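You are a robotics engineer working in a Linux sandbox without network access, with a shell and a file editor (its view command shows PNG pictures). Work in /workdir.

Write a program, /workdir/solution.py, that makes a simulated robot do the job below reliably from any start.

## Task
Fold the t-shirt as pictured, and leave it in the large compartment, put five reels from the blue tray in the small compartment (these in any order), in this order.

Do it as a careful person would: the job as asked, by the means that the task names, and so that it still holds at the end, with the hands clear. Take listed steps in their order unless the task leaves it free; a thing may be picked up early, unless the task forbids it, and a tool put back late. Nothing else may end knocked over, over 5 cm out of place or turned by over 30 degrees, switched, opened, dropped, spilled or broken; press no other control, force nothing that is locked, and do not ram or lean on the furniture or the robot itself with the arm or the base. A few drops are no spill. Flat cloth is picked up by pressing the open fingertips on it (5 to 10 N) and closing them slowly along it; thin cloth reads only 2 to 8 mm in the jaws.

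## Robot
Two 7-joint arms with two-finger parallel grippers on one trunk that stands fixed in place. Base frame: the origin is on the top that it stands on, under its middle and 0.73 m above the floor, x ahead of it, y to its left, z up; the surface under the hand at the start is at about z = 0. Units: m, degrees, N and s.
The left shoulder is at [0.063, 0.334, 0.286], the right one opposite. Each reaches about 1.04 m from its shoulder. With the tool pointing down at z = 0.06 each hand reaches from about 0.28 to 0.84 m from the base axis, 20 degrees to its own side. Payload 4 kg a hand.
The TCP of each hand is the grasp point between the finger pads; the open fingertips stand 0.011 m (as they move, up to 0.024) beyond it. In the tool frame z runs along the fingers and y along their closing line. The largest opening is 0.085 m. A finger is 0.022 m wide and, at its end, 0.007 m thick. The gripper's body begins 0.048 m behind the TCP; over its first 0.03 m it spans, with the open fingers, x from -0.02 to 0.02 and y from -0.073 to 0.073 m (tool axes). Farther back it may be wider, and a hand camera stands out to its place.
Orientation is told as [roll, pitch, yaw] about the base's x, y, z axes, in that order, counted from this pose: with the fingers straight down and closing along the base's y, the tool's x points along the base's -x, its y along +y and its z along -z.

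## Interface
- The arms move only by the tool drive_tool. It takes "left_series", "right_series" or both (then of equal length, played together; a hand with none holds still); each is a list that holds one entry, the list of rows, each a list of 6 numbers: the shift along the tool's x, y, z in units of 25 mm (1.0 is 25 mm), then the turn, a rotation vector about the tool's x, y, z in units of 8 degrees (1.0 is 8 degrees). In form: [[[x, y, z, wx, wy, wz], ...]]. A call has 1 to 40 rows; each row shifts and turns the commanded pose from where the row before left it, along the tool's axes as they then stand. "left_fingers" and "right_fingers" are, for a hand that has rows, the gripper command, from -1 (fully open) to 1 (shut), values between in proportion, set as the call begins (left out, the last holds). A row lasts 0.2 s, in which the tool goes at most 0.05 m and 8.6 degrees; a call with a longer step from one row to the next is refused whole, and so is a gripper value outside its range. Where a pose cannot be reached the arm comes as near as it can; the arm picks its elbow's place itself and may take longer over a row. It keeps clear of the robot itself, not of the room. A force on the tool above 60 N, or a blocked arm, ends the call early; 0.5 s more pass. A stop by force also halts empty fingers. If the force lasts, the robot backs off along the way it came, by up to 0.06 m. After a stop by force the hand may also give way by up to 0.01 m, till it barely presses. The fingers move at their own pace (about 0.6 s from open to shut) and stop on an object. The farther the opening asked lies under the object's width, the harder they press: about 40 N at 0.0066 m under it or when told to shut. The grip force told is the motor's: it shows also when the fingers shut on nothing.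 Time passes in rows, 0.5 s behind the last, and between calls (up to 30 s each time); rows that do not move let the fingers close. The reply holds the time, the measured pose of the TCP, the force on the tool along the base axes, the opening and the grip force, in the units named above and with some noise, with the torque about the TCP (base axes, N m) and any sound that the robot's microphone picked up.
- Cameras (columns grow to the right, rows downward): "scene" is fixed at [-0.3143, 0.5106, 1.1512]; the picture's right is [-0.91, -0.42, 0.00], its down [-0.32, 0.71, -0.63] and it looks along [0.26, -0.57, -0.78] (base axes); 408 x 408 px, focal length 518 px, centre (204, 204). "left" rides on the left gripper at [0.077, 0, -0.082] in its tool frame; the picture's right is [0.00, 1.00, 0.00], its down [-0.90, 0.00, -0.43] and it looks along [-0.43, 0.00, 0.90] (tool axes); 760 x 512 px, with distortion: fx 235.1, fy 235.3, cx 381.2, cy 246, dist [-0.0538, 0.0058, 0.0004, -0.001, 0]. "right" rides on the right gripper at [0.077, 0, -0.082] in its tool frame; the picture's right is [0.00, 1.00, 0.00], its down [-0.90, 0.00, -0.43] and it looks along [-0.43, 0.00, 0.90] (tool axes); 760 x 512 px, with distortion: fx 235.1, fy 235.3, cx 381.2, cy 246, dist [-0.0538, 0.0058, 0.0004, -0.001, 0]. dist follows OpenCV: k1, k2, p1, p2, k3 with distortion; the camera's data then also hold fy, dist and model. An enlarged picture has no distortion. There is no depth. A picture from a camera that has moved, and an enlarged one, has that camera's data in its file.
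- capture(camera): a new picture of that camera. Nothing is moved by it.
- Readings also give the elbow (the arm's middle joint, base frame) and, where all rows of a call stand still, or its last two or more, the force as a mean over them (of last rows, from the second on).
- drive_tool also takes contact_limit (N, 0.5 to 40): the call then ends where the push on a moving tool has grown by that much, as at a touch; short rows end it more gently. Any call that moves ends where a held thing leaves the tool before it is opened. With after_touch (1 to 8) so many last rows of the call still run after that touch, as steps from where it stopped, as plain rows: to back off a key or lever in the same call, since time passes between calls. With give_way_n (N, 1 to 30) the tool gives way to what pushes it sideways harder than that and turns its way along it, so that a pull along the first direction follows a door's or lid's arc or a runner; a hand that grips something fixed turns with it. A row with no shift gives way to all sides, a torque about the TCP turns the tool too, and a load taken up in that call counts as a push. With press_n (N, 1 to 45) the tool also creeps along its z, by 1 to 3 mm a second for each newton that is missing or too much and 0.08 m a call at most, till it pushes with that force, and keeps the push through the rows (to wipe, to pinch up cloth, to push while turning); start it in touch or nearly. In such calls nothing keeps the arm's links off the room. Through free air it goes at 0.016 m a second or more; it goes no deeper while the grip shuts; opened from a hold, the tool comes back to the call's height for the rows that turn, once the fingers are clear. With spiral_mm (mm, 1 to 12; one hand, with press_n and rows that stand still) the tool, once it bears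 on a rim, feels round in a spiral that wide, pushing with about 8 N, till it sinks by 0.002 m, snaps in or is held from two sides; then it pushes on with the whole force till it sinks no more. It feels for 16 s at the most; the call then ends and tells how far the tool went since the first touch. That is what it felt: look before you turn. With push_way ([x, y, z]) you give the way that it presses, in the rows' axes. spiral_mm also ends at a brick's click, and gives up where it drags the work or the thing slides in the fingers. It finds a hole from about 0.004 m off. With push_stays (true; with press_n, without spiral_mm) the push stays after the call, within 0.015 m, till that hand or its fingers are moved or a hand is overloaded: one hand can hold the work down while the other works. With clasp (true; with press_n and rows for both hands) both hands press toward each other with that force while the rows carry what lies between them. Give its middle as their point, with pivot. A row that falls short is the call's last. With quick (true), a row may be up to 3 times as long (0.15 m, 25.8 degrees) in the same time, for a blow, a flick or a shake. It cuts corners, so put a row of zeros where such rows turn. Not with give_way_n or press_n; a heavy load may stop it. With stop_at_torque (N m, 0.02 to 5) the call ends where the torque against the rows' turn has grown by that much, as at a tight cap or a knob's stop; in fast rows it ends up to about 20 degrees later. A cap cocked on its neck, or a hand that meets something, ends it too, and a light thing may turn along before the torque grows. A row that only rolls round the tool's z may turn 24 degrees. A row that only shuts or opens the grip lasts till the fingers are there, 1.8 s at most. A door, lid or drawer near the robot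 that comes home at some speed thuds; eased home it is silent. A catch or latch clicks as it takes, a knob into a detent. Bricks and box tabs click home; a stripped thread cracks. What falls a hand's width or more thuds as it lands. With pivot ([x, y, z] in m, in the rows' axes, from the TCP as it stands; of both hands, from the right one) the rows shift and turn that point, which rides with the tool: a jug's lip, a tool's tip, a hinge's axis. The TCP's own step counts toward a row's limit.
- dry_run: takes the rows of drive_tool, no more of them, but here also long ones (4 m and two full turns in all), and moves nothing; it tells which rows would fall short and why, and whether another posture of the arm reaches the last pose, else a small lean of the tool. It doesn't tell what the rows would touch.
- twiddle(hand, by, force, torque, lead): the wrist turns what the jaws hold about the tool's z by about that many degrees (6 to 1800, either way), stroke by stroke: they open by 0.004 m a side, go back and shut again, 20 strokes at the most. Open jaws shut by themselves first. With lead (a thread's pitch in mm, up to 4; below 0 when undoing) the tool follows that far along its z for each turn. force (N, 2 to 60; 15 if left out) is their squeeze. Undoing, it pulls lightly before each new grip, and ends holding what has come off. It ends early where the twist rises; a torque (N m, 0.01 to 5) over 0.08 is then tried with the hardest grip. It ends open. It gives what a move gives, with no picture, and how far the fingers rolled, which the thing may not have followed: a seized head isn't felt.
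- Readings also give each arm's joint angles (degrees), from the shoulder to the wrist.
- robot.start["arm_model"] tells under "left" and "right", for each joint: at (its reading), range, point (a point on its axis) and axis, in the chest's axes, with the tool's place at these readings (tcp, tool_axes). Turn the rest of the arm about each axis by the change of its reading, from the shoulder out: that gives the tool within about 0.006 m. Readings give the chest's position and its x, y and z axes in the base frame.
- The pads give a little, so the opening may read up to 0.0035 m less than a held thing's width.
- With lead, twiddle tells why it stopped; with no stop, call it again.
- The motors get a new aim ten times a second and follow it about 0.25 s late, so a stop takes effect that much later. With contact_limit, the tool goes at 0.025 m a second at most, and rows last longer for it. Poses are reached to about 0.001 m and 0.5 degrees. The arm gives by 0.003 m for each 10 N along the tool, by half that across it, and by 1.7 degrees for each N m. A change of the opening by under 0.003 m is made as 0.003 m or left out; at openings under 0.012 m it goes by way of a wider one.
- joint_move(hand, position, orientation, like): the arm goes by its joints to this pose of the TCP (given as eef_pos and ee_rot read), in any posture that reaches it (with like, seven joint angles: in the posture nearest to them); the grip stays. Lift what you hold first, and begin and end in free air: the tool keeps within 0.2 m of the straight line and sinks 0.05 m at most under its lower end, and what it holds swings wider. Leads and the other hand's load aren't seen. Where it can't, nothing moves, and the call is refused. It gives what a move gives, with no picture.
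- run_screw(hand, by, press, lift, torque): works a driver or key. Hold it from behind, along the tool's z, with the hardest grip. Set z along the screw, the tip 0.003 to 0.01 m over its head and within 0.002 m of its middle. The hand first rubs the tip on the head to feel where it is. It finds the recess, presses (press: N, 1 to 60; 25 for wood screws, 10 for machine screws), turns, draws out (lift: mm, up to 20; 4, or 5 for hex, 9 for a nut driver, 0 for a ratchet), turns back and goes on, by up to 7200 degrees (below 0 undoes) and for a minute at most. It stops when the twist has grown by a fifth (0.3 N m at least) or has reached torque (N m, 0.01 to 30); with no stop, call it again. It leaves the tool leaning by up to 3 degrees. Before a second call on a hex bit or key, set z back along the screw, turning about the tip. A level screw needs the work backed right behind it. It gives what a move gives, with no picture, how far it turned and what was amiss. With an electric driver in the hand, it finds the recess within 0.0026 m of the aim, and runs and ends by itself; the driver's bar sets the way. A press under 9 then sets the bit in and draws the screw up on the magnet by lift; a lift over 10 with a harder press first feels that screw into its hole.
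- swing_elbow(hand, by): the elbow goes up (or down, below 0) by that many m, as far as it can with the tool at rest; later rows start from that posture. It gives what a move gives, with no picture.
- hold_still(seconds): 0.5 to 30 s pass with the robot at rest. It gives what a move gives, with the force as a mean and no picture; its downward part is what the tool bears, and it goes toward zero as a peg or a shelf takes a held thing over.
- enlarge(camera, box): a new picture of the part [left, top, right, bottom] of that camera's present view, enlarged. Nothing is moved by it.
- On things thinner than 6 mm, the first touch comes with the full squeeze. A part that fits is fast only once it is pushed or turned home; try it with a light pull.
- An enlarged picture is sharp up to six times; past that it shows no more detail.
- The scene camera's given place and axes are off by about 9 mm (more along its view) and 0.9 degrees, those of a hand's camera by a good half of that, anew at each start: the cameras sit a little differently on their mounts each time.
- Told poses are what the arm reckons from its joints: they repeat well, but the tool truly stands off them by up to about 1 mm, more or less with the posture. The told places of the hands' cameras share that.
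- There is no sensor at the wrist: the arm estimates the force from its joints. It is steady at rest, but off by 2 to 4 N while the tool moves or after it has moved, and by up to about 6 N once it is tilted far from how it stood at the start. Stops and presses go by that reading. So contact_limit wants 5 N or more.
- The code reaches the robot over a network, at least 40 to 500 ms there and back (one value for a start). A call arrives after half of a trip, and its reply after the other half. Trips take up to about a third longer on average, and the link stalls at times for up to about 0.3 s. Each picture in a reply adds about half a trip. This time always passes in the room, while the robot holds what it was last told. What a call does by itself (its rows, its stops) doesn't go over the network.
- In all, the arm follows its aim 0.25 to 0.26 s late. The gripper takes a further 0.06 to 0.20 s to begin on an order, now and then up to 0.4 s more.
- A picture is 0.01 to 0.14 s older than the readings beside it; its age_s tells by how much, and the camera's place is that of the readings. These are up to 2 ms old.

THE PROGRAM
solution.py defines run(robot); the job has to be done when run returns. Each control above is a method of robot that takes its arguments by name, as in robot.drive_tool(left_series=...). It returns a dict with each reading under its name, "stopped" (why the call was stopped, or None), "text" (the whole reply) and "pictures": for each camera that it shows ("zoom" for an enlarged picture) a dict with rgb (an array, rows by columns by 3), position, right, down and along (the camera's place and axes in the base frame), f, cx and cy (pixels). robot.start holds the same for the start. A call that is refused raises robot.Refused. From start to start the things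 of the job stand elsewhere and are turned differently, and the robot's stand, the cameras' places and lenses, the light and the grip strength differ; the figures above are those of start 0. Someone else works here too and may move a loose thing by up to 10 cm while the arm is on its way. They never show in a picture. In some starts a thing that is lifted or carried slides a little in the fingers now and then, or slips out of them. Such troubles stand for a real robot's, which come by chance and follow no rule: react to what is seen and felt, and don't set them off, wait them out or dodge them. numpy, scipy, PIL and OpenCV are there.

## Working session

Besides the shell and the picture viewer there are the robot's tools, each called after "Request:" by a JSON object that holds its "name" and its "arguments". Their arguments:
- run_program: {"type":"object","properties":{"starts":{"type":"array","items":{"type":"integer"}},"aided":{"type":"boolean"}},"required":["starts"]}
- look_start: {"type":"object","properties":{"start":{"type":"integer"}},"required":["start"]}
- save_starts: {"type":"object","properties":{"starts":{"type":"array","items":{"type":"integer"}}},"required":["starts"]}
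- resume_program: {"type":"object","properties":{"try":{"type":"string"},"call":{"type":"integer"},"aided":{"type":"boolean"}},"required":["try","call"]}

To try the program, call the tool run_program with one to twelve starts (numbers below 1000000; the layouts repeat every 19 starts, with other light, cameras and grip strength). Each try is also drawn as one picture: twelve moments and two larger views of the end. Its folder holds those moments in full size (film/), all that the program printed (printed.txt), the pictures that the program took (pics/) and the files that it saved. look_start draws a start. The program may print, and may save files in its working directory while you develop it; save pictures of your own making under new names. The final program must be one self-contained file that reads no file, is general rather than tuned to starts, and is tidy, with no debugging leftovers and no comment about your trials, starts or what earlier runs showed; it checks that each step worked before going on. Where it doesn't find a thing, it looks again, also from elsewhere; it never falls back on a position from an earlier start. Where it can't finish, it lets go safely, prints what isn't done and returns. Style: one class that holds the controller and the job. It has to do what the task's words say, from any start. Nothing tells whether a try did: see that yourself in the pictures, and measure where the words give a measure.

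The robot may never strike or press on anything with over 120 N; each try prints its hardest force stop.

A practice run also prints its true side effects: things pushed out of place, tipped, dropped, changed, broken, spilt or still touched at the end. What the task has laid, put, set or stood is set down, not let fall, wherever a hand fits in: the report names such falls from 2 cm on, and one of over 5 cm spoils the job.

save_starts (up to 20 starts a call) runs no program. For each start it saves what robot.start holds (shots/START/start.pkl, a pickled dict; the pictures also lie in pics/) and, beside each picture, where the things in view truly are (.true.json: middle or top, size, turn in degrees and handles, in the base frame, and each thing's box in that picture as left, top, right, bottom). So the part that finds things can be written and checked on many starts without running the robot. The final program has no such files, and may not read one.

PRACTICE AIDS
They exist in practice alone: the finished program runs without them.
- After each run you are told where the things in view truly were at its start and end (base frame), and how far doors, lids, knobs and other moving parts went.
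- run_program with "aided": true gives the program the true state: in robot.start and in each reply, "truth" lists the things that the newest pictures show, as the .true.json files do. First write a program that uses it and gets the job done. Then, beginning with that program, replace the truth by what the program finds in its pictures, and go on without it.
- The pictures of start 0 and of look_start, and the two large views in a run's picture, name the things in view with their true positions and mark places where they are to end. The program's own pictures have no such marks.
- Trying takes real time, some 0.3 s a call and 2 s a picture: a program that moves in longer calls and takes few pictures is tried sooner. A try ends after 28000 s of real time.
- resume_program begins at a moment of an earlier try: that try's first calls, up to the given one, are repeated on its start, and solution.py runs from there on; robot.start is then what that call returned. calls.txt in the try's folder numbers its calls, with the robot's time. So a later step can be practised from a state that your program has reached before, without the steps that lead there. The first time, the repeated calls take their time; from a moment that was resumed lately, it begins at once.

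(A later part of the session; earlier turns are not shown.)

View /workdir/w/m.png

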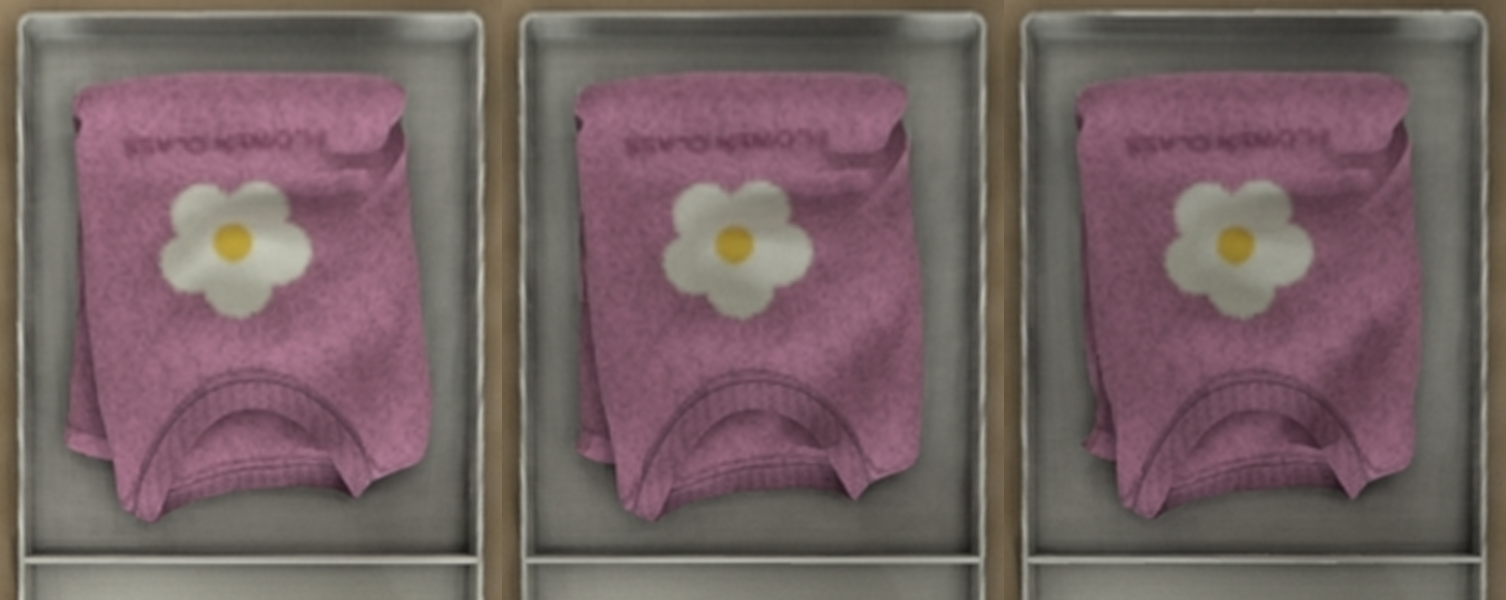

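```bash
cd /workdir && cat src/90_job.py && cat src/75_fold.py
```

```text
    # ------------------------------------------------------------ the job

    def let_go(self):
        """Set down what the hands hold where they are, and lift them off."""
        for hand in HANDS:
            if self.holds(hand):
                position = self.pose(hand)[0]
                if position[2] > 0.12:
                    self.drive({hand: [at(position, 0.12)]}, 0.1)
                self.drive({hand: [at(position, TIPS + 0.004)]}, contact_limit=8)
        self.jaws({hand: min(self.gap(hand) + 0.02, OPEN) for hand in HANDS})
        for hand in HANDS:
            self.lift_off(hand)

    def attempt(self, what, step):
        """Run a step. If it fails, let go, tell what is not done, and return False."""
        try:
            step()
            return True
        except Failed as trouble:
            print(f"Not done: {what} ({trouble}).")
            try:
                self.let_go()
            except Failed:
                print("The hands could not be lifted off.")
            return False

    def stow_shirt(self):
        flaws = self.pack_shirt()
        if flaws:
            print("Not done: the shirt is in the tray, but " + ", and ".join(flaws) + ".")

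    def stow_reels(self):
        count = self.pack_reels()
        if count < 5:
            raise Failed(f"only {count} of them are there")

    def return_tray(self):
        self.rest()
        self.slide_tray(self.home["kit tray"])

    def work(self):
        if not (self.attempt("finding the things", self.survey)
                and self.attempt("moving the leaflet aside", self.park_leaflet)
                and self.attempt("folding the shirt into the large compartment", self.stow_shirt)
                and self.attempt("putting five reels into the small compartment", self.stow_reels)):
            print("The job is not finished.")
        if "kit tray" in self.home:
            self.attempt("putting the kit tray back", self.return_tray)
        if "leaflet" in self.home:
            self.attempt("putting the leaflet back", self.return_leaflet)
        self.attempt("taking the hands away", self.rest)


def run(robot):
    Packer(robot).work()
    # ------------------------------------------------------------ folding

    def swing(self, ends, rise):
        """Swing the fingertips over to these places, as a flap swings about its fold."""
        paths = {}
        for hand, end in ends.items():
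            start, rot = at(self.tips(hand), 0.004), self.pose(hand)[1]
            height = rise * np.linalg.norm(end - start) / 2
            points = [start + (end - start) * (1 - np.cos(a)) / 2 + height * np.sin(a) * UP
                      for a in np.linspace(0, np.pi, 9)[1:]]
            paths[hand] = [point - TIPS * rot[:, 2] for point in points]
        self.move(paths, 0.12)
        self.check_hold(ends)

    def fold_side(self, pose, side, other_edge):
        """Fold one side in with its sleeve. other_edge tells how far out the other side ends.

        A first swing at the armhole draws a tucked cuff out from under. The sleeve is then
        taken by its tip, and the side is laid out flat again and folded in one piece.
        """
        near, far = HANDS[::-1] if side > 0 else HANDS
        ahead, inward = heading(pose[2]), -side * heading(pose[2] + 90)
        extra = float(np.clip(NARROW / 2 - other_edge, -0.012, 0.008)) if side > 0 else 0.0

        def spot(x, out, z=0.0):
            return at(placed(pose, (x, side * out)), z)
        self.rest()
        lean = (-0.28 if side < 0 else -0.15, 0.0)
        self.pinch({near: self.fingers_at(near, spot(0.018, 0.152), 0.0, ahead, lean, level=True),
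                    far: self.fingers_at(far, spot(0.325, 0.114), 0.0, ahead, level=True)}, 0.028)
        self.swing({near: spot(0.018, 0.055, 0.016), far: spot(0.325, 0.004, 0.018 + 0.008 * (side > 0))}, 0.8)
        self.release([far], 0.004 * inward, (0.02, 0.024))
        self.move({far: [self.fingers_at(far, spot(0.29, 0.05), 0.19, ahead)]}, gaps={far: 0.06})
        shirt = shirt_in(self.picture(far), 0.006)
        if shirt is None:
            raise Failed("the sleeve is out of sight")
        x, out = own(pose, tip_near(shirt, spot(0.315, 0.115)[:2], -inward, 0.05)) * (1, side)
        edge = np.mean(extent(shirt, pose, [(along, 0.0) for along in (0.215, 0.225, 0.235)], (0, -side)))
        crease = (HEM_HALF + NARROW / 2 if side < 0 else NARROW) - edge
        reach = out + 0.113
        self.pinch({far: self.fingers_at(far, spot(x - 0.006, out - 0.008), 0.0, ahead, level=True)}, 0.028)
        self.swing({near: spot(0.018, 0.14, 0.012), far: spot(x - 0.006, reach - 0.003, 0.012)}, 0.7)
        self.swing({near: spot(0.018 - 0.004 * (side > 0), NARROW - 0.126 + 2 * extra, 0.014),
                    far: spot(x - 0.006, 2 * crease - reach + 0.024, 0.018 + 0.005 * (side > 0))}, 0.85)
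        self.release(HANDS, 0.018 * inward, (0.02, 0.024))

    def fold_sides(self, pose):
        """Fold both sides and sleeves in. Returns the measures of the strip."""
        self.fold_side(pose, -1, HEM_HALF)
        shirt = self.see_shirt()
        pose, share = settle(shirt, [(0.0, -0.07)] + LEFT_HALF[:2], pose)
        folded = extent(shirt, pose, [(x, 0.0) for x in np.linspace(0.03, 0.39, 7)], (0, -1))
        if share < 0.8 or np.abs(folded - NARROW / 2).max() > 0.021:
            raise Failed("the first side did not fold straight")
        self.fold_side(pose, 1, np.mean(folded[:4]))
        strip = oblong(self.see_shirt(0.008), pose, LENGTH - 0.01)
        if np.abs(strip.widths - NARROW).max() > 0.02 or abs(strip.far.max() - LENGTH) > 0.02:
            raise Failed("the sides did not fold straight")
        return strip

    @staticmethod
    def abreast(pose, x, z, leans, tilt=0.0):
        """Both hands side by side over the folded shirt, closing along it, their cameras outside.

        leans tell how far each wrist leans to the left, tilt how far the fingers point ahead.
        """
        ahead, left = at(heading(pose[2]), 0), at(heading(pose[2] + 90), 0)
        poses = {}
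        for (hand, s), lean in zip(SIDE.items(), leans):
            rot = turn(left, -tilt) @ tool(turn(ahead, -lean) @ -UP, ahead)
            poses[hand] = with_tips_at(placed(pose, (x, s * 0.067)), z, flip_if(rot, s * rot[:, 0] @ left < 0))
        return poses

    def fold_hem(self, strip):
        """Fold the hem up to the collar. Returns the measures of the packet.

        The hem is laid a little beyond it and to its right: turning the packet over draws it back.
        """
        pose = strip.pose

        def hands_at(x, z, leans=(23, 24), tilt=0.0, y=0.0):
            return self.abreast(np.r_[placed(pose, (x, y)), pose[2] - SKEW], 0.0, z, leans, tilt)
        grips = hands_at(0.008, 0.0)
        self.rest()
        self.set_upright("right", *raised(grips["right"], 0.11), 35)
        self.pinch(grips, 0.034)
        self.carry([hands_at(0.015, 0.04), hands_at(0.055, 0.175), hands_at(0.1, 0.19), hands_at(0.15, 0.19)])
        shirt = shirt_in(self.picture("right"), 0.006)
        if shirt is None:
            raise Failed("the collar is out of sight")
        neck = 0.28 + extent(shirt, pose, [(0.28, -y) for y in np.linspace(0.04, 0.064, 7)], (1, 0)).max()
        if not LENGTH - 0.1 < neck < LENGTH + 0.01:
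            raise Failed("the strip has moved away")
        end = min(neck - 0.015, 0.575 - pose[0])
        self.carry([hands_at(end - 0.115, 0.168, (18, 12), 5, -0.006), hands_at(end - 0.052, 0.113, (14, 2), 12, -0.01),
                    hands_at(end, 0.02, (11, -7), 18, -0.012)], 0.18)
        room = min(wall_room(*self.pose(hand)) for hand in HANDS)
        self.release(HANDS, np.clip(0.9 * room - 0.004, 0.0, 0.028) * heading(pose[2]), (0.022, 0.045))
        return self.measure_packet(pose[2])

    def measure_packet(self, degrees, z=0.014):
        """Measure the folded shirt, which points about this way."""
        shirt = self.see_shirt(z)
        packet = oblong(shirt, np.r_[shirt.middle - heading(degrees) * PACKET[0] / 2, degrees], PACKET[0])
        packet.shirt = shirt
        return packet

    @staticmethod
    def flaws(packet, slack=0.0):
        """What keeps a folded shirt from being the leaflet's neat rectangle."""
        points = own(packet.pose, packet.shirt.border)
        size = np.array([np.median(packet.far), np.median(packet.widths)])
        outside = np.abs(points - (size[0] / 2, 0.0)) - size / 2
        found = []
        if np.abs(size - PACKET).max() > 0.017 + slack or np.abs(np.ptp(points, axis=0) - PACKET).max() > 0.017 + slack:
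            found.append("it is not true to size")
        if outside[:, 1].max() > 0.01 + slack or outside[:, 0].max() > 0.02 + slack:
            found.append("something sticks out")
        return found

    def large(self):
        """The pose of the large compartment."""
        tray = self.place["kit tray"]
        return np.r_[placed(tray, (LARGE, 0.0)), tray[2]]

    def turn_into_tray(self, packet):
        """Lift the packet by its fold, and lay it the other way up in the large compartment."""
        right_edge = packet.shirt.border[:, 1].min()
        self.rest()
        self.slide_tray(np.array([0.305, right_edge - 0.012 - TRAY[1], 0.0]))
        pose, leans = self.measure_packet(packet.pose[2]).pose, (11, -11)
        self.rest()
        self.travel(self.abreast(pose, 0.015, 0.05, leans, 15), dict.fromkeys(HANDS, 0.045), 0.12)
        self.move(together([self.abreast(pose, 0.017, 0.007, leans, 15)]), 0.05)
        self.drive(together([self.abreast(pose, 0.024, 0.005, leans, 15)]), 0.02, gaps=dict.fromkeys(HANDS, 0))
        self.check_hold(HANDS)
        self.carry([self.abreast(pose, x, z, leans, tilt) for x, z, tilt in
                    ((0.04, 0.08, 10), (0.08, 0.17, 0), (0.1, 0.245, 0))])
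        self.carry([self.abreast(self.large(), -0.12, 0.245, leans)], 0.15)
        if not self.confirm(KIT_TRAY, "right"):
            self.spot(KIT_TRAY, [self.picture(hand) for hand in HANDS])
        large = np.r_[placed(self.large(), (0.0, 0.005)), self.large()[2]]
        self.carry([self.abreast(large, -0.12, 0.245, leans)], 0.15, rest=1)
        self.carry([self.abreast(large, x, z, leans, tilt) for x, z, tilt in
                    ((-0.12, 0.19, 0), (-0.062, 0.158, 0), (0.015, 0.091, -4), (0.068, 0.02, -7))], 0.15)
        self.release(HANDS, 0.026 * heading(large[2]), (0.025, 0.04))

    def square_up(self, packet, half=0.08, x=0.04):
        """Push the sides of the packet in the tray into line, each with a finger that reaches in over the wall."""
        large, gap = self.large(), 0.05
        along, middle = own(large, placed(packet.pose, (x, 0.0)))

        def hands_at(sides, z):
            return {hand: self.fingers_at(hand, placed(large, (along, y + s * (0.007 + gap / 2))), z,
                                          heading(large[2]), level=True) for (hand, s), y in zip(SIDE.items(), sides)}
        apart, close = (0.102, -0.102), (middle + half, middle - half)
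        self.rest()
        self.travel(hands_at(apart, 0.035), dict.fromkeys(HANDS, gap), 0.1)
        self.touch_down(hands_at(apart, FLOOR - 0.002))
        self.move(together([hands_at(close, FLOOR - 0.002)]), 0.025)
        self.move(together([hands_at(np.mean([apart, close], axis=0), z) for z in (FLOOR, 0.07)]), 0.08)

    def pack_shirt(self):
        """Spread, fold and stow the shirt, beginning anew while the result is not neat.

        Returns what is still amiss with it.
        """
        fresh = True
        while True:
            pose, fresh = self.spread(fresh), False
            last = self.state["time"] > CHOOSY
            try:
                packet = self.fold_hem(self.fold_sides(pose))
                if self.flaws(packet, 0.02 if last else 0.004):
                    raise Failed("the packet is not neat: " + ", ".join(self.flaws(packet)))
                self.turn_into_tray(packet)
                self.rest()
                self.slide_tray(np.array([0.37, MIDDLE - 0.005, 0.0]))
                flaws = self.inspect()
                if not flaws or last:
                    return flaws
                raise Failed("the shirt in the tray is not neat: " + ", ".join(flaws))
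            except Failed as trouble:
                self.recover(trouble)
                self.clear_middle()

    def inspect(self):
        """Look at the shirt in the large compartment. Returns what is amiss."""
        packet = self.measure_packet(self.large()[2], 0.02)
        flaws = self.flaws(packet, 0.002)
        length, width = 1000 * np.ptp(own(packet.pose, packet.shirt.border), axis=0)
        print(f"The folded shirt measures {width:.0f} x {length:.0f} mm.")
        if print_share(packet.shirt, packet.pose, 0.05, 0.2) < 0.6:
            flaws.append("its print is not on top")
        if np.any(np.abs(own(self.large(), packet.shirt.border)) > (0.137, 0.116)):
            flaws.append("it lies over the compartment's wall")
        return flaws

    def clear_middle(self):
        """Make room to spread the shirt again: take it out of the kit tray, and put that back."""
        if self.place["kit tray"][1] < -0.5:
            return
        shirt = self.see_shirt()
        if np.any(np.all(np.abs(own(self.place["kit tray"], shirt.border)) < np.add(TRAY[:2], 0.02), axis=1)):
            for _ in range(4):
                try:
                    hand = self.first_hold(shirt, outermost(shirt, 150))
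                    self.draw_out(hand)
                    self.lay_down([hand])
                    break
                except Failed as trouble:
                    self.recover(trouble)
                    shirt = self.see_shirt()
        self.rest()
        self.slide_tray(self.home["kit tray"])
```

```bash
cd /workdir && cat src/00_head.py && cat src/80_reels.py && grep -n "def peeping" -A40 src/16_shirt.py && cat exp25.py | head -80
```

```text
"""Spread and fold a t-shirt, lay it in the kit tray, then move five reels into the tray."""
from contextlib import suppress
from itertools import combinations
from types import SimpleNamespace

import cv2
import numpy as np
from scipy import ndimage
from scipy.optimize import least_squares
from scipy.spatial import cKDTree
from scipy.spatial.transform import Rotation

HANDS = ("left", "right")
SIDE = {"left": 1.0, "right": -1.0}
DOWN = np.diag([-1.0, 1.0, -1.0])   # tool axes with the fingers straight down
UP = np.array([0.0, 0.0, 1.0])
UPPER_ARM, FOREARM = 0.421, 0.314
WRIST = 0.31                        # from the wrist joint to the TCP
OPEN = 0.085                        # largest opening of the jaws
WALL = 0.65                         # x of the wall behind the bench
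TIPS = 0.0243                       # from the TCP to the closed fingertips
MIDDLE = -0.15                      # y of the strip of bench on which both hands work
PANEL_HALF, PANEL_LEAN = 0.21, 30.0  # half the leaflet's width, and how far it leans back
TRAY = (0.1775, 0.1175, 0.022)      # the kit tray: half its length, half its width, its height
FLOOR = 0.004                       # height of its floor
LARGE, SMALL = 0.039, -0.137        # middles of the compartments along the kit tray
REEL, REEL_TOP = 0.033, 0.026       # a reel's width, and the height of its top in a tray
REEL_GAP = 0.056                    # the opening with which a reel is approached
CARRY = 0.038                       # how high a reel is lifted on its way
HAND_OVER = np.array([0.448, -0.54, 0.0])   # where the leaflet goes from one hand to the other
PARKED = np.array([0.448, -0.97, 0.0])      # and where it waits
CHOOSY = 760                        # for so many seconds, a packet that is not neat is folded anew
PATIENCE = 1500                     # no new attempt on the shirt begins after so many seconds


class Failed(Exception):
    """A step did not work out."""


# ---------------------------------------------------------------- geometry

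def unit(v):
    v = np.asarray(v, float)
    return v / max(np.linalg.norm(v), 1e-12)


def at(xy, z):
    return np.array([xy[0], xy[1], z], float)


def heading(degrees):
    return np.array([np.cos(np.radians(degrees)), np.sin(np.radians(degrees))])


def bearing(v):
    return float(np.degrees(np.arctan2(v[1], v[0])))


def left_of(v):
    return np.array([-v[1], v[0]], float)


def turn(axis, degrees):
    """Rotation matrix about a unit axis."""
    x, y, z = axis
    k = np.array([[0, -z, y], [z, 0, -x], [-y, x, 0]])
    a = np.radians(degrees)
    return np.eye(3) + np.sin(a) * k + (1 - np.cos(a)) * k @ k


def placed(pose, points):
    """Points (flat or with height) of a thing's own frame in the base frame, for its pose (x, y, turn)."""
    points = np.asarray(points, float)
    size = points.shape[-1]
    return points @ turn(UP, pose[2])[:size, :size].T + at(pose, 0)[:size]


def own(pose, points):
    """Flat points of the base frame in a thing's own frame."""
    return (np.asarray(points, float) - pose[:2]) @ turn(UP, pose[2])[:2, :2]


def rpy(roll=0.0, pitch=0.0, yaw=0.0):
    return Rotation.from_euler("xyz", [roll, pitch, yaw], degrees=True).as_matrix() @ DOWN


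def tool(along, closing):
    """Tool axes from the way the fingers point and their closing line."""
    z = unit(along)
    y = np.asarray(closing, float)
    y = unit(y - z * (y @ z))
    return np.column_stack([np.cross(y, z), y, z])


def rotvec(matrix):
    return Rotation.from_matrix(matrix).as_rotvec()


def wall_room(tcp, rot):
    """Room (m) left between the wall and the gripper with its camera."""
    parts = [([0.077, 0, -0.082], 0.04), ([0, 0.05, -0.06], 0.028), ([0, -0.05, -0.06], 0.028),
             ([0, 0, -WRIST], 0.055)]
    return min(WALL - (tcp + rot @ centre)[0] - radius for centre, radius in parts)


def finger_room(reels):
    """Room (m) between the open fingers and these reels, given in a frame whose y is the closing line."""
    outside = np.abs(np.abs(reels) - (0.0, REEL_GAP / 2 + 0.005)) - (0.014, 0.005)
    return np.linalg.norm(np.maximum(outside, 0), axis=1).min(initial=1.0) - REEL / 2


def flip_if(rot, wrong):
    """The same grip with the camera on the other side, if it is on the wrong one."""
    return rot @ turn(UP, 180) if wrong else rot


def with_tips_at(xy, z, rot):
    """The pose that has the closed fingertips at this place."""
    return at(xy, z) - TIPS * rot[:, 2], rot


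def raised(pose, by):
    return pose[0] + by * UP, pose[1]


def together(steps):
    """The paths of the hands from a list of steps, each of which has a pose for every hand."""
    return {hand: [step[hand] for step in steps] for hand in steps[0]}


def project(cam, points):
    """Pixels of points given in the base frame."""
    d = np.asarray(points, float) - cam["position"]
    depth = np.maximum(d @ cam["along"], 1e-4)
    x, y = d @ cam["right"] / depth, d @ cam["down"] / depth
    if cam.get("dist") is not None:
        k1, k2, p1, p2, k3 = cam["dist"]
        r2 = np.minimum(x * x + y * y, 9.0)
        g = 1 + r2 * (k1 + r2 * (k2 + r2 * k3))
        x, y = (x * g + 2 * p1 * x * y + p2 * (r2 + 2 * x * x),
                y * g + p1 * (r2 + 2 * y * y) + 2 * p2 * x * y)
    return np.stack([cam["cx"] + cam["f"] * x, cam["cy"] + cam.get("fy", cam["f"]) * y], -1)


def rays(cam, pixels):
    """Lines of sight of pixels, in the base frame."""
    pixels = np.asarray(pixels, float)
    x0 = (pixels[..., 0] - cam["cx"]) / cam["f"]
    y0 = (pixels[..., 1] - cam["cy"]) / cam.get("fy", cam["f"])
    x, y = x0, y0
    if cam.get("dist") is not None:
        k1, k2, p1, p2, k3 = cam["dist"]
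        for _ in range(10):
            r2 = x * x + y * y
            g = 1 + r2 * (k1 + r2 * (k2 + r2 * k3))
            x, y = ((x0 - 2 * p1 * x * y - p2 * (r2 + 2 * x * x)) / g,
                    (y0 - p1 * (r2 + 2 * y * y) - 2 * p2 * x * y) / g)
    return x[..., None] * cam["right"] + y[..., None] * cam["down"] + cam["along"]

    # ------------------------------------------------------------ the reels

    def in_small(self, xy):
        x, y = own(self.place["kit tray"], xy)
        return abs(x - SMALL) < 0.03 and abs(y) < 0.105

    def find_reel(self):
        """Look for a reel that is not in the small compartment yet, from one place after another."""
        for x, y, z, lean in ((0.23, 0.1, 0.22, -0.3), (0.42, 0.12, 0.25, 0.0), (0.42, MIDDLE, 0.25, 0.0),
                              (0.25, MIDDLE, 0.25, -0.3)):
            self.travel({"left": self.easy("left", [x, y, z], (0, 1), (-1, 0), (lean, 0))}, {"left": OPEN}, 0.15)
            seen = reels_in(self.picture("left"), (0.0, 0.63, -0.45, 0.39))
            loose = [reel for reel in seen if not self.in_small(reel)]
            if loose:
                return loose
        return []

    def slot_pose(self, grip, reel, slot):
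        """The pose that holds a reel, gripped like this, at a place along the small compartment."""
        tray = self.place["kit tray"]
        spin = turn(UP, tray[2] - 90 - bearing(np.cross(grip[1][:, 1], -UP)))
        return at(placed(tray, (SMALL, slot)), 0) + spin @ (grip[0] - at(reel, 0)), spin @ grip[1]

    def reel_grip(self, reel, reels, slots):
        """The best way to take one of these reels: the hand's pose, and the slot that suits it.

        Its risk grows where a finger would come down on a neighbour, or where the like has failed before.
        """
        others = np.array([other for other in reels if np.linalg.norm(other - reel) > REEL / 2]).reshape(-1, 2)
        failed = [miss.angle for miss in self.misses if np.linalg.norm(miss.reel - reel) < REEL / 2]
        options = []
        for angle in range(0, 360, 10):
            rot = self.easy("left", at(reel, 0.035), heading(angle + 90), heading(angle), level=True)[1]
            lean = abs(rot[2, 0])
            position = at(reel, 0.02) - (TIPS - 0.002 - (0.011 - 0.008 * lean) / -rot[2, 2]) * rot[:, 2]
            wrist = position - WRIST * rot[:, 2]
            if abs((angle - bearing(wrist[:2] - self.base("left")) + 180) % 360 - 180) > 155:
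                continue
            parts = position + np.array([[0.077, 0, -0.082], [0, 0.06, -0.06], [0, -0.06, -0.06]]) @ rot.T
            room = min(np.linalg.norm(parts[:, :2] - post, axis=1).min() for post in ((0, 0), self.base("left")))
            risk = (200 * max(0.003 - finger_room(own(np.r_[reel, angle], others)), 0) + 0.3 * len(failed)
                    + sum(abs((angle - other + 90) % 180 - 90) < 25 for other in failed))
            for slot in slots:
                there = self.slot_pose((position, rot), reel, slot)
                strain = self.strain("left", position, rot[:, 2]) + self.strain("left", there[0], there[1][:, 2])
                cost = (2 * lean + 0.7 * max(-rot[2, 0], 0) + 50 * strain + 30 * max(0.1 - room, 0)
                        + 50 * max(-wall_room(position, rot), 0) + 0.002 * abs((angle + 270) % 360 - 180) - 0.2 * slot)
                options.append(SimpleNamespace(reel=reel, pose=(position, rot), angle=angle, slot=slot,
                                               risk=risk, cost=cost))
        return min(options, key=lambda option: option.cost + option.risk)

    def pick_reel(self, grip, slots):
        """Take up a reel, after a look from nearby. Returns the grip as it came out, or None."""
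        for _ in range(3):
            self.travel({"left": raised(grip.pose, 0.085)}, {"left": REEL_GAP}, 0.13)
            x, y = grip.reel
            seen = [reel for reel in reels_in(self.picture("left"), (x - 0.14, x + 0.14, y - 0.14, y + 0.14))
                    if not self.in_small(reel)]
            if not seen:
                break
            shift = min((reel - grip.reel for reel in seen), key=np.linalg.norm)
            if np.linalg.norm(shift) > 0.012:
                grip = self.reel_grip(grip.reel + shift, seen, slots)
                continue
            pose = (grip.pose[0] + at(shift, 0), grip.pose[1])
            self.move({"left": [raised(pose, 0.03)]}, 0.15)
            if self.feel_to("left", pose) < 0.004:
                self.jaws({"left": 0})
            if self.holds("left") and abs(self.gap("left") - REEL) < 0.005:
                grip.reel, grip.pose = grip.reel + shift, (self.pose("left")[0], pose[1])
                return grip
            self.jaws({"left": REEL_GAP})
            self.move({"left": [raised(pose, 0.085)]})
            break
        self.misses.append(grip)
        return None

    def place_reel(self, reel, grip, slot):
        """Carry the reel low over the bench, and set it down in its slot."""
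        self.move({"left": [raised(grip, CARRY)]}, 0.15)
        for _ in range(3):
            there = self.slot_pose(grip, reel, slot)
            halfway = at((0.26, 0.03), grip[0][2] + CARRY)
            turned = self.way_round("left", self.pose("left"), (halfway, there[1]))
            self.move({"left": [turned, raised(there, CARRY)]}, 0.2, 40)
            if self.confirm(KIT_TRAY, "left") or self.spot(KIT_TRAY, [self.picture("left")]):
                break
            self.move({"left": [raised(there, 0.2)]})
            if not self.spot(KIT_TRAY, [self.picture("left")]):
                self.travel({"right": self.easy("right", [0.3, -0.42, 0.33], (0, 1), (1, 0), (0.3, 0.2))}, height=0.33)
                self.spot(KIT_TRAY, [self.picture("right")])
                self.rest("right")
        else:
            raise Failed("the kit tray was not found")
        there = self.slot_pose(grip, reel, slot)
        self.move({"left": [raised(there, CARRY), raised(there, 0.03)]}, 0.1)
        if self.feel_to("left", raised(there, 0.0005)) > 0.014:
            raise Failed("the reel does not go down into the compartment")
        self.jaws({"left": REEL + 0.011})
        self.move({"left": [raised(there, 0.07)]}, 0.12)

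    def stowed_reels(self):
        """Look into the small compartment. Returns how far along it each reel stands."""
        tray = self.place["kit tray"]
        x, y = placed(tray, (SMALL, 0.0))
        self.travel({"left": self.easy("left", [x + 0.05, y, 0.2], (0, 1), (-1, 0), (-0.2, 0))}, {"left": OPEN}, 0.15)
        cam = self.picture("left")
        pose = refine(KIT_TRAY, [cam], tray)
        if pose is None:
            self.look_for(KIT_TRAY, tray[1])
        else:
            self.place["kit tray"] = pose
        return [own(self.place["kit tray"], reel)[1] for reel in reels_in(cam, (x - 0.15, x + 0.15, y - 0.25, y + 0.25))
                if self.in_small(reel)]

    def pack_reels(self):
        """Move the reels into the small compartment. Returns how many stand there."""
        self.rest()
        stowed, loose = [], []
        for _ in range(20):
            slots = [y for y in np.linspace(-0.085, 0.085, 5) if all(abs(y - other) > REEL + 0.002 for other in stowed)]
            loose = loose or self.find_reel()
            if not slots or not loose:
                break
            grips = [self.reel_grip(reel, loose, slots) for reel in loose]
            first = np.argmin([grip.risk + np.linalg.norm(grip.reel - self.base("left")) for grip in grips])
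            planned = loose.pop(first)
            try:
                grip = self.pick_reel(grips[first], slots)
                if grip:
                    self.place_reel(grip.reel, grip.pose, grip.slot)
                    stowed.append(grip.slot)
                if not grip or np.linalg.norm(grip.reel - planned) > 0.012:
                    loose = []
            except Failed as trouble:
                print(f"Trying again: {trouble}")
                self.misses.append(grips[first])
                self.let_go()
                loose = []
            if not loose:
                stowed = self.stowed_reels()
                if len(stowed) == 5:
                    break
        return len(stowed)

178:def peeping(packet, side):
179-    """How far the lower half of a turned packet shows beside the upper half, whose edge casts a shade on it."""
180-    shirt, along = packet.shirt, np.arange(0.016, 0.08, 0.002)
181-    border = extent(shirt, packet.pose, np.c_[along, 0 * along], (0, side))
182-    lines = np.array([out + slope * (along - 0.05) for out in np.arange(0.062, 0.1, 0.001)
183-                      for slope in np.linspace(-0.21, 0.21, 15)])
184-    within, without = (sample(shirt.view, np.log(shirt.view.light + 4),
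185-                              placed(packet.pose, np.dstack([along + 0 * lines, side * (lines + by)])))
186-                       for by in (-0.003, 0.002))
187-    shades = np.mean((within - without) * (border - lines > 0.005), axis=1)
188-    return float(np.max(border - lines[shades.argmax()])) if shades.max() > 0.1 else 0.0
import sys; sys.path.insert(0,'/workdir')
import dev
from dev import *
def resumed(robot,run):
    z=pickle.load(open('/workdir/shots/15/start.pkl','rb'))
    robot.start['arm_model']=z['arm_model']; robot.start.setdefault('chest position',z['chest position'])
    s=Dev(robot); s.mounts,s.wood=pickle.load(open(f'/workdir/runs/{run}/calib.pkl','rb'))
    s.place['kit tray']=np.array([0.37,-0.155,0.0]); return s
def look(s,tag):
    p=s.measure_packet(0.0,0.02); pe=[peeping(p,k) for k in(1,-1)]
    t=[t for t in s.truth or [] if 'shirt' in t['name']]
    print(tag,'peep',mm(pe),'ptp',mm(np.ptp(own(p.pose,p.shirt.border),axis=0)),s.flaws(p),*([mm(t[0]['own_corners']),mm(t[0]['neck']),mm(t[0]['top_z'])] if t else []))
    return p,max(pe)*(1 if pe[0]>pe[1] else -1)
def run(robot):
    s=resumed(robot,'033_start110')
    def job():
        p,d=look(s,'start'); s.confirm(KIT_TRAY,'left')
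        s.square_up(p,0.078); p,d=look(s,'78')
        s.square_up(p,0.068); p,d=look(s,'68')
    s.go(job)
```

```bash
cd /workdir && for d in runs/033_*; do echo "== $d"; cat $d/printed.txt | head -12; done; grep -l "in the tray is not neat" runs/*/printed.txt; grep -n "def recover" -A22 src/70_spread.py; grep -n "def spread" -A45 src/70_spread.py; grep -n "def oblong" -A32 src/16_shirt.py
```

```text
== runs/033_start102
The folded shirt measures 188 x 217 mm.
Trying again: the shirt in the tray is not neat: something sticks out
The folded shirt measures 194 x 222 mm.
Not done: putting five reels into the small compartment (only 3 of them are there).
The job is not finished.
== runs/033_start103
The folded shirt measures 188 x 220 mm.
== runs/033_start104
The folded shirt measures 179 x 219 mm.
== runs/033_start105
The folded shirt measures 188 x 218 mm.
== runs/033_start106
The folded shirt measures 182 x 212 mm.
Not done: putting five reels into the small compartment (only 1 of them are there).
The job is not finished.
== runs/033_start107
The folded shirt measures 178 x 222 mm.
== runs/033_start108
The folded shirt measures 173 x 225 mm.
== runs/033_start109
The folded shirt measures 192 x 229 mm.
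== runs/033_start110
The folded shirt measures 185 x 224 mm.
== runs/033_start111
The folded shirt measures 173 x 220 mm.
== runs/033_start112
The folded shirt measures 188 x 216 mm.
== runs/033_start113
The folded shirt measures 182 x 225 mm.
runs/025_start35/printed.txt
runs/026_start48/printed.txt
runs/028_start67/printed.txt
runs/028_start68/printed.txt
runs/028_start69/printed.txt
runs/028_start73/printed.txt
runs/028_start74/printed.txt
runs/033_start102/printed.txt
201:    def recover(self, trouble):
202-        """Go on after a step with the cloth that did not work out."""
203-        print(f"Trying again: {trouble}")
204-        for _ in range(3):
205-            try:
206-                return self.put_down_cloth()
207-            except Failed:
208-                continue
209-        self.let_go()
210-
158:    def spread(self, fresh):
159-        """Work the shirt till it lies flat and face down; one that is not fresh is shaken out first. Returns its pose.
160-
161-        A shake-out leaves a sleeve free, a lay by the sleeves frees the hem, a lay by the hem spreads it.
162-        """
163-        untried = {"sleeves", "hem", "fold"} if fresh else set()
164-        while self.state["time"] < PATIENCE:
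165-            shirt = self.see_shirt()
166-            pose, share = settle(shirt, WHOLE, np.array([0.165, MIDDLE, 0.0]))
167-            face_up = share > 0.4 and print_share(shirt, pose, 0.2, 0.35) > 0.4
168-            hem = free_hem(shirt)
169-            sleeves = free_sleeves(shirt) if hem is None or abs(hem[2]) > 14 else None
170-            if "fold" in untried and share > 0.65 and not face_up and lies_flat(shirt, pose):
171-                return pose
172-            try:
173-                if "sleeves" in untried and sleeves is not None and min(tip[0] for tip in sleeves) > 0.22:
174-                    untried.remove("sleeves")
175-                    self.lay_by_sleeves(shirt, sleeves)
176-                elif "hem" in untried and hem is not None and all(
177-                        0.22 < x < 0.595 and -0.42 < y < 0.12 for x, y in placed(hem, [(0, -0.155), (0, 0.155)])):
178-                    untried.remove("hem")
179-                    self.lay_by_hem(shirt, hem)
180-                else:
181-                    untried = {"sleeves", "hem", "fold"}
182-                    self.shake_out(self.first_hold(shirt, *self.where_to_hold(shirt, face_up)))
183-            except Failed as trouble:
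184-                self.recover(trouble)
185-        raise Failed("the shirt would not lie flat")
186-
187-    def put_down_cloth(self):
188-        """After a miss or a slip: lay down what the hands still hold."""
189-        holding = [hand for hand in HANDS if self.holds(hand)]
190-        empty = [hand for hand in HANDS if hand not in holding]
191-        if empty:
192-            self.jaws({hand: max(self.gap(hand), 0.04) for hand in empty})
193-        for hand in empty:
194-            self.lift_off(hand)
195-        if len(holding) == 1 and self.tips(holding[0])[2] > 0.13:
196-            self.rest(*empty)
197-            self.draw_out(holding[0])
198-        if holding:
199-            self.lay_down(holding)
200-
201-    def recover(self, trouble):
202-        """Go on after a step with the cloth that did not work out."""
203-        print(f"Trying again: {trouble}")
158:def oblong(shirt, pose, length):
159-    """Measure a folded shirt that lies about at this pose and is about this long.
160-
161-    Returns its pose (the middle of its near end), its widths from near to far, and where
162-    it begins and ends along lines from its right side to its left.
163-    """
164-    along, across = np.linspace(0.02, length - 0.03, 9), np.linspace(-0.068, 0.068, 9)
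165-    for _ in range(3):
166-        left, right = (extent(shirt, pose, np.c_[along, 0 * along], (0, s)) for s in (1, -1))
167-        slope, shift = least_squares(lambda k: k[0] * along + k[1] - (left - right) / 2, [0.0, 0.0],
168-                                     loss="soft_l1", f_scale=0.002).x
169-        pose = np.r_[placed(pose, (0, shift)), pose[2] + np.degrees(np.arctan(slope))]
170-        near, far = (length / 2 + s * extent(shirt, pose, np.c_[0 * across + length / 2, across], (s, 0))
171-                     for s in (-1, 1))
172-        start = np.median(near)
173-        pose = np.r_[placed(pose, (start, 0)), pose[2]]
174-    return SimpleNamespace(pose=pose, widths=left + right, near=near - start, far=far - start)
175-
176-
177-
178-def peeping(packet, side):
179-    """How far the lower half of a turned packet shows beside the upper half, whose edge casts a shade on it."""
180-    shirt, along = packet.shirt, np.arange(0.016, 0.08, 0.002)
181-    border = extent(shirt, packet.pose, np.c_[along, 0 * along], (0, side))
182-    lines = np.array([out + slope * (along - 0.05) for out in np.arange(0.062, 0.1, 0.001)
183-                      for slope in np.linspace(-0.21, 0.21, 15)])
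184-    within, without = (sample(shirt.view, np.log(shirt.view.light + 4),
185-                              placed(packet.pose, np.dstack([along + 0 * lines, side * (lines + by)])))
186-                       for by in (-0.003, 0.002))
187-    shades = np.mean((within - without) * (border - lines > 0.005), axis=1)
188-    return float(np.max(border - lines[shades.argmax()])) if shades.max() > 0.1 else 0.0
```

```bash
cd /workdir && cat t_peep2.py; cat t_off.py; cat t_fake2.py; cat t_fake6.py; ls runs | tail -50
```

```text
import dev
from dev import *
src=open('/workdir/src/16_shirt.py').read(); src=src[src.index('def peeping'):].replace('return float(np.max(border - lines[shades.argmax()])) if shades.max() > 0.04 else 0.0','return float(np.max(border - lines[shades.argmax()])), shades.max()')
exec(src)
out=pickle.load(open('/workdir/w/off.pkl','rb'))
for R,d in out.items():
    st=int(R.split('start')[1])
    sh=shirt_in(d['tray'],0.02); t=oblong(sh,np.r_[sh.middle-(0.11,0),0],0.22); t.shirt=sh
    print(st,[f'{a*1000:.0f} ({b:.3f})' for a,b in (peeping(t,s) for s in(1,-1))], 'shoulders',mm([t.near[0],t.near[-1]]), 'x0',mm(t.pose[:2]))
import sys,re
from dev import *
from multiprocessing import Pool
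def calib(R):
    f=R+'/calib.pkl'
    if os.path.exists(f): return pickle.load(open(f,'rb'))
    if os.path.exists(R+'/states.pkl'):
        S=states(R.split('/')[-1]); z=S[max(S)]; return z['mounts'],z['wood']
    P=[p for p in sorted(glob.glob(R+'/pics/*.png')) if not os.path.basename(p).startswith('000_')][:12]
    pics=[(re.search(r'_(left|right)',p)[1],Packer.prepared(load(p))) for p in P]
    m=mount_offsets(pics); w={h:np.median([wood_colour(c) for k,c in pics if k==h],axis=0) for h in HANDS}
    pickle.dump((m,w),open(f,'wb')); return m,w
def pic(p,m,w):
    h='right' if 'right' in p.split('/')[-1] else 'left'; cam=Packer.prepared(load(p))
    return dict(remounted(cam,m[h]),wood=w[h],tint=chroma(cam['rgb'],0.7)-w[h])
def one(R):
    m,w=calib(R); P=sorted(glob.glob(R+'/pics/*.png')); Z=[p for p in P if 'zoom' in p]
    tray,again,bench,strip=Z[-1],Z[-2],Z[-3],Z[-4]
    mid=P[P.index(strip)+1]
    return R,{k:pic(p,m,w) for k,p in dict(strip=strip,mid=mid,bench=bench,tray=tray).items()}
if __name__=='__main__':
    Rs=sorted(sum((glob.glob('/workdir/runs/'+p) for p in sys.argv[1].split(',')),[]))
    with Pool(2) as p: out=dict(p.map(one,Rs))
    pickle.dump(out,open('/workdir/w/off.pkl','wb'))
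from fake import *
rect=lambda l,w:[(0,w/2),(l,w/2),(l,-w/2),(0,-w/2)]
P=np.array([0.162,MIDDLE,0.0])
def case(tag,g,*shirts):
    f,s=make(0); s.home=dict(s.place); script(*shirts); s.go(lambda:g(s)); report(s,tag)
heap=drawn([(0.1*np.cos(a),0.11*np.sin(a)) for a in np.arange(0,6.28,0.5)],(0.19,-0.16,0))
ropeL=drawn(rect(0.3,0.1),(0.49,0.0,90)); ropeR=drawn(rect(0.46,0.1),(0.49,-0.55,90))
case('shake',lambda s:s.shake_out(s.first_hold(heap)),ropeL,ropeR)
ropeL2=drawn(rect(0.47,0.1),(0.49,-0.1,90))
case('shake1',lambda s:s.shake_out(s.first_hold(heap)),ropeL2)
f2=drawn(WHOLE,(0.6,-0.15,170))
case('sleeves',lambda s:s.lay_by_sleeves(f2,[np.array([0.58,0.09]),np.array([0.28,-0.27])]),f2)
for p in((0.26,-0.145,-3),(0.46,-0.3,48),(0.45,-0.01,-44),(0.44,-0.32,62),(0.44,0.02,-64)):
    f1=drawn(rect(0.1,0.32),p); case(f'hem {p}',lambda s:(s.overview(),s.lay_by_hem(f1,np.array(p)),s.see_shirt()),f1)
flat=drawn(WHOLE,P)
a=drawn(LEFT_HALF+[(0.42,-0.09),(0,-0.09)],P)
b=drawn([(0,0.09),(0.27,0.06),(0.32,0.105),(0.36,0.06),(0.43,0.06),(0.43,-0.09),(0,-0.09)],P)
strip=drawn(rect(0.43,0.18),P); pk=drawn(rect(0.215,0.18),(0.39,MIDDLE,0))
case('sides',lambda s:s.fold_sides(P),drawn(LEFT_HALF+[(0.42,-0.06),(0.36,-0.06),(0.32,-0.105),(0.27,-0.06),(0,-0.09)],P),a,b,strip)
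def fh(s):
    p=s.fold_hem(oblong(strip,P,0.425)); print(s.flaws(p)); s.turn_into_tray(p); s.rest(); s.slide_tray(np.array([0.37, MIDDLE - 0.005, 0.0])); script(drawn(rect(0.215,0.18),(0.3,MIDDLE,0))); print(s.inspect()); s.log('> clear'); s.clear_middle()
case('fold hem',fh,strip,pk)
case('spread',lambda s:print(s.spread(True)),flat)
case('faceup',lambda s:s.shake_out(s.first_hold(flat,*s.where_to_hold(flat,True))),ropeR)
from fake import *
r=make(0); s=r[1] if isinstance(r,tuple) else r
out=pickle.load(open('/workdir/w/off.pkl','rb'))
for st in(110,106,98):
    d=[v for k,v in out.items() if k.endswith(f'start{st}')][0]
    sh=shirt_in(d['tray'],0.02); t=oblong(sh,np.r_[sh.middle-(0.11,0),0],0.22); t.shirt=sh
    s.place["kit tray"]=np.array([0.375,-0.155,0.0]); s.square_up(t)
print(open('log.txt').read()[-4200:])
028_start69
028_start70
028_start71
028_start72
028_start73
028_start74
028_start75
028_start76
028_start77
028_start78
029_start68
030_start68
031_start79
031_start80
031_start81
031_start82
031_start83
031_start84
031_start85
031_start86
031_start87
031_start88
031_start89
031_start90
032_start100
032_start101
032_start82
032_start91
032_start92
032_start93
032_start94
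032_start95
032_start96
032_start97
032_start98
032_start99
033_start102
033_start103
033_start104
033_start105
033_start106
033_start107
033_start108
033_start109
033_start110
033_start111
033_start112
033_start113
034_start110
035_start110
```

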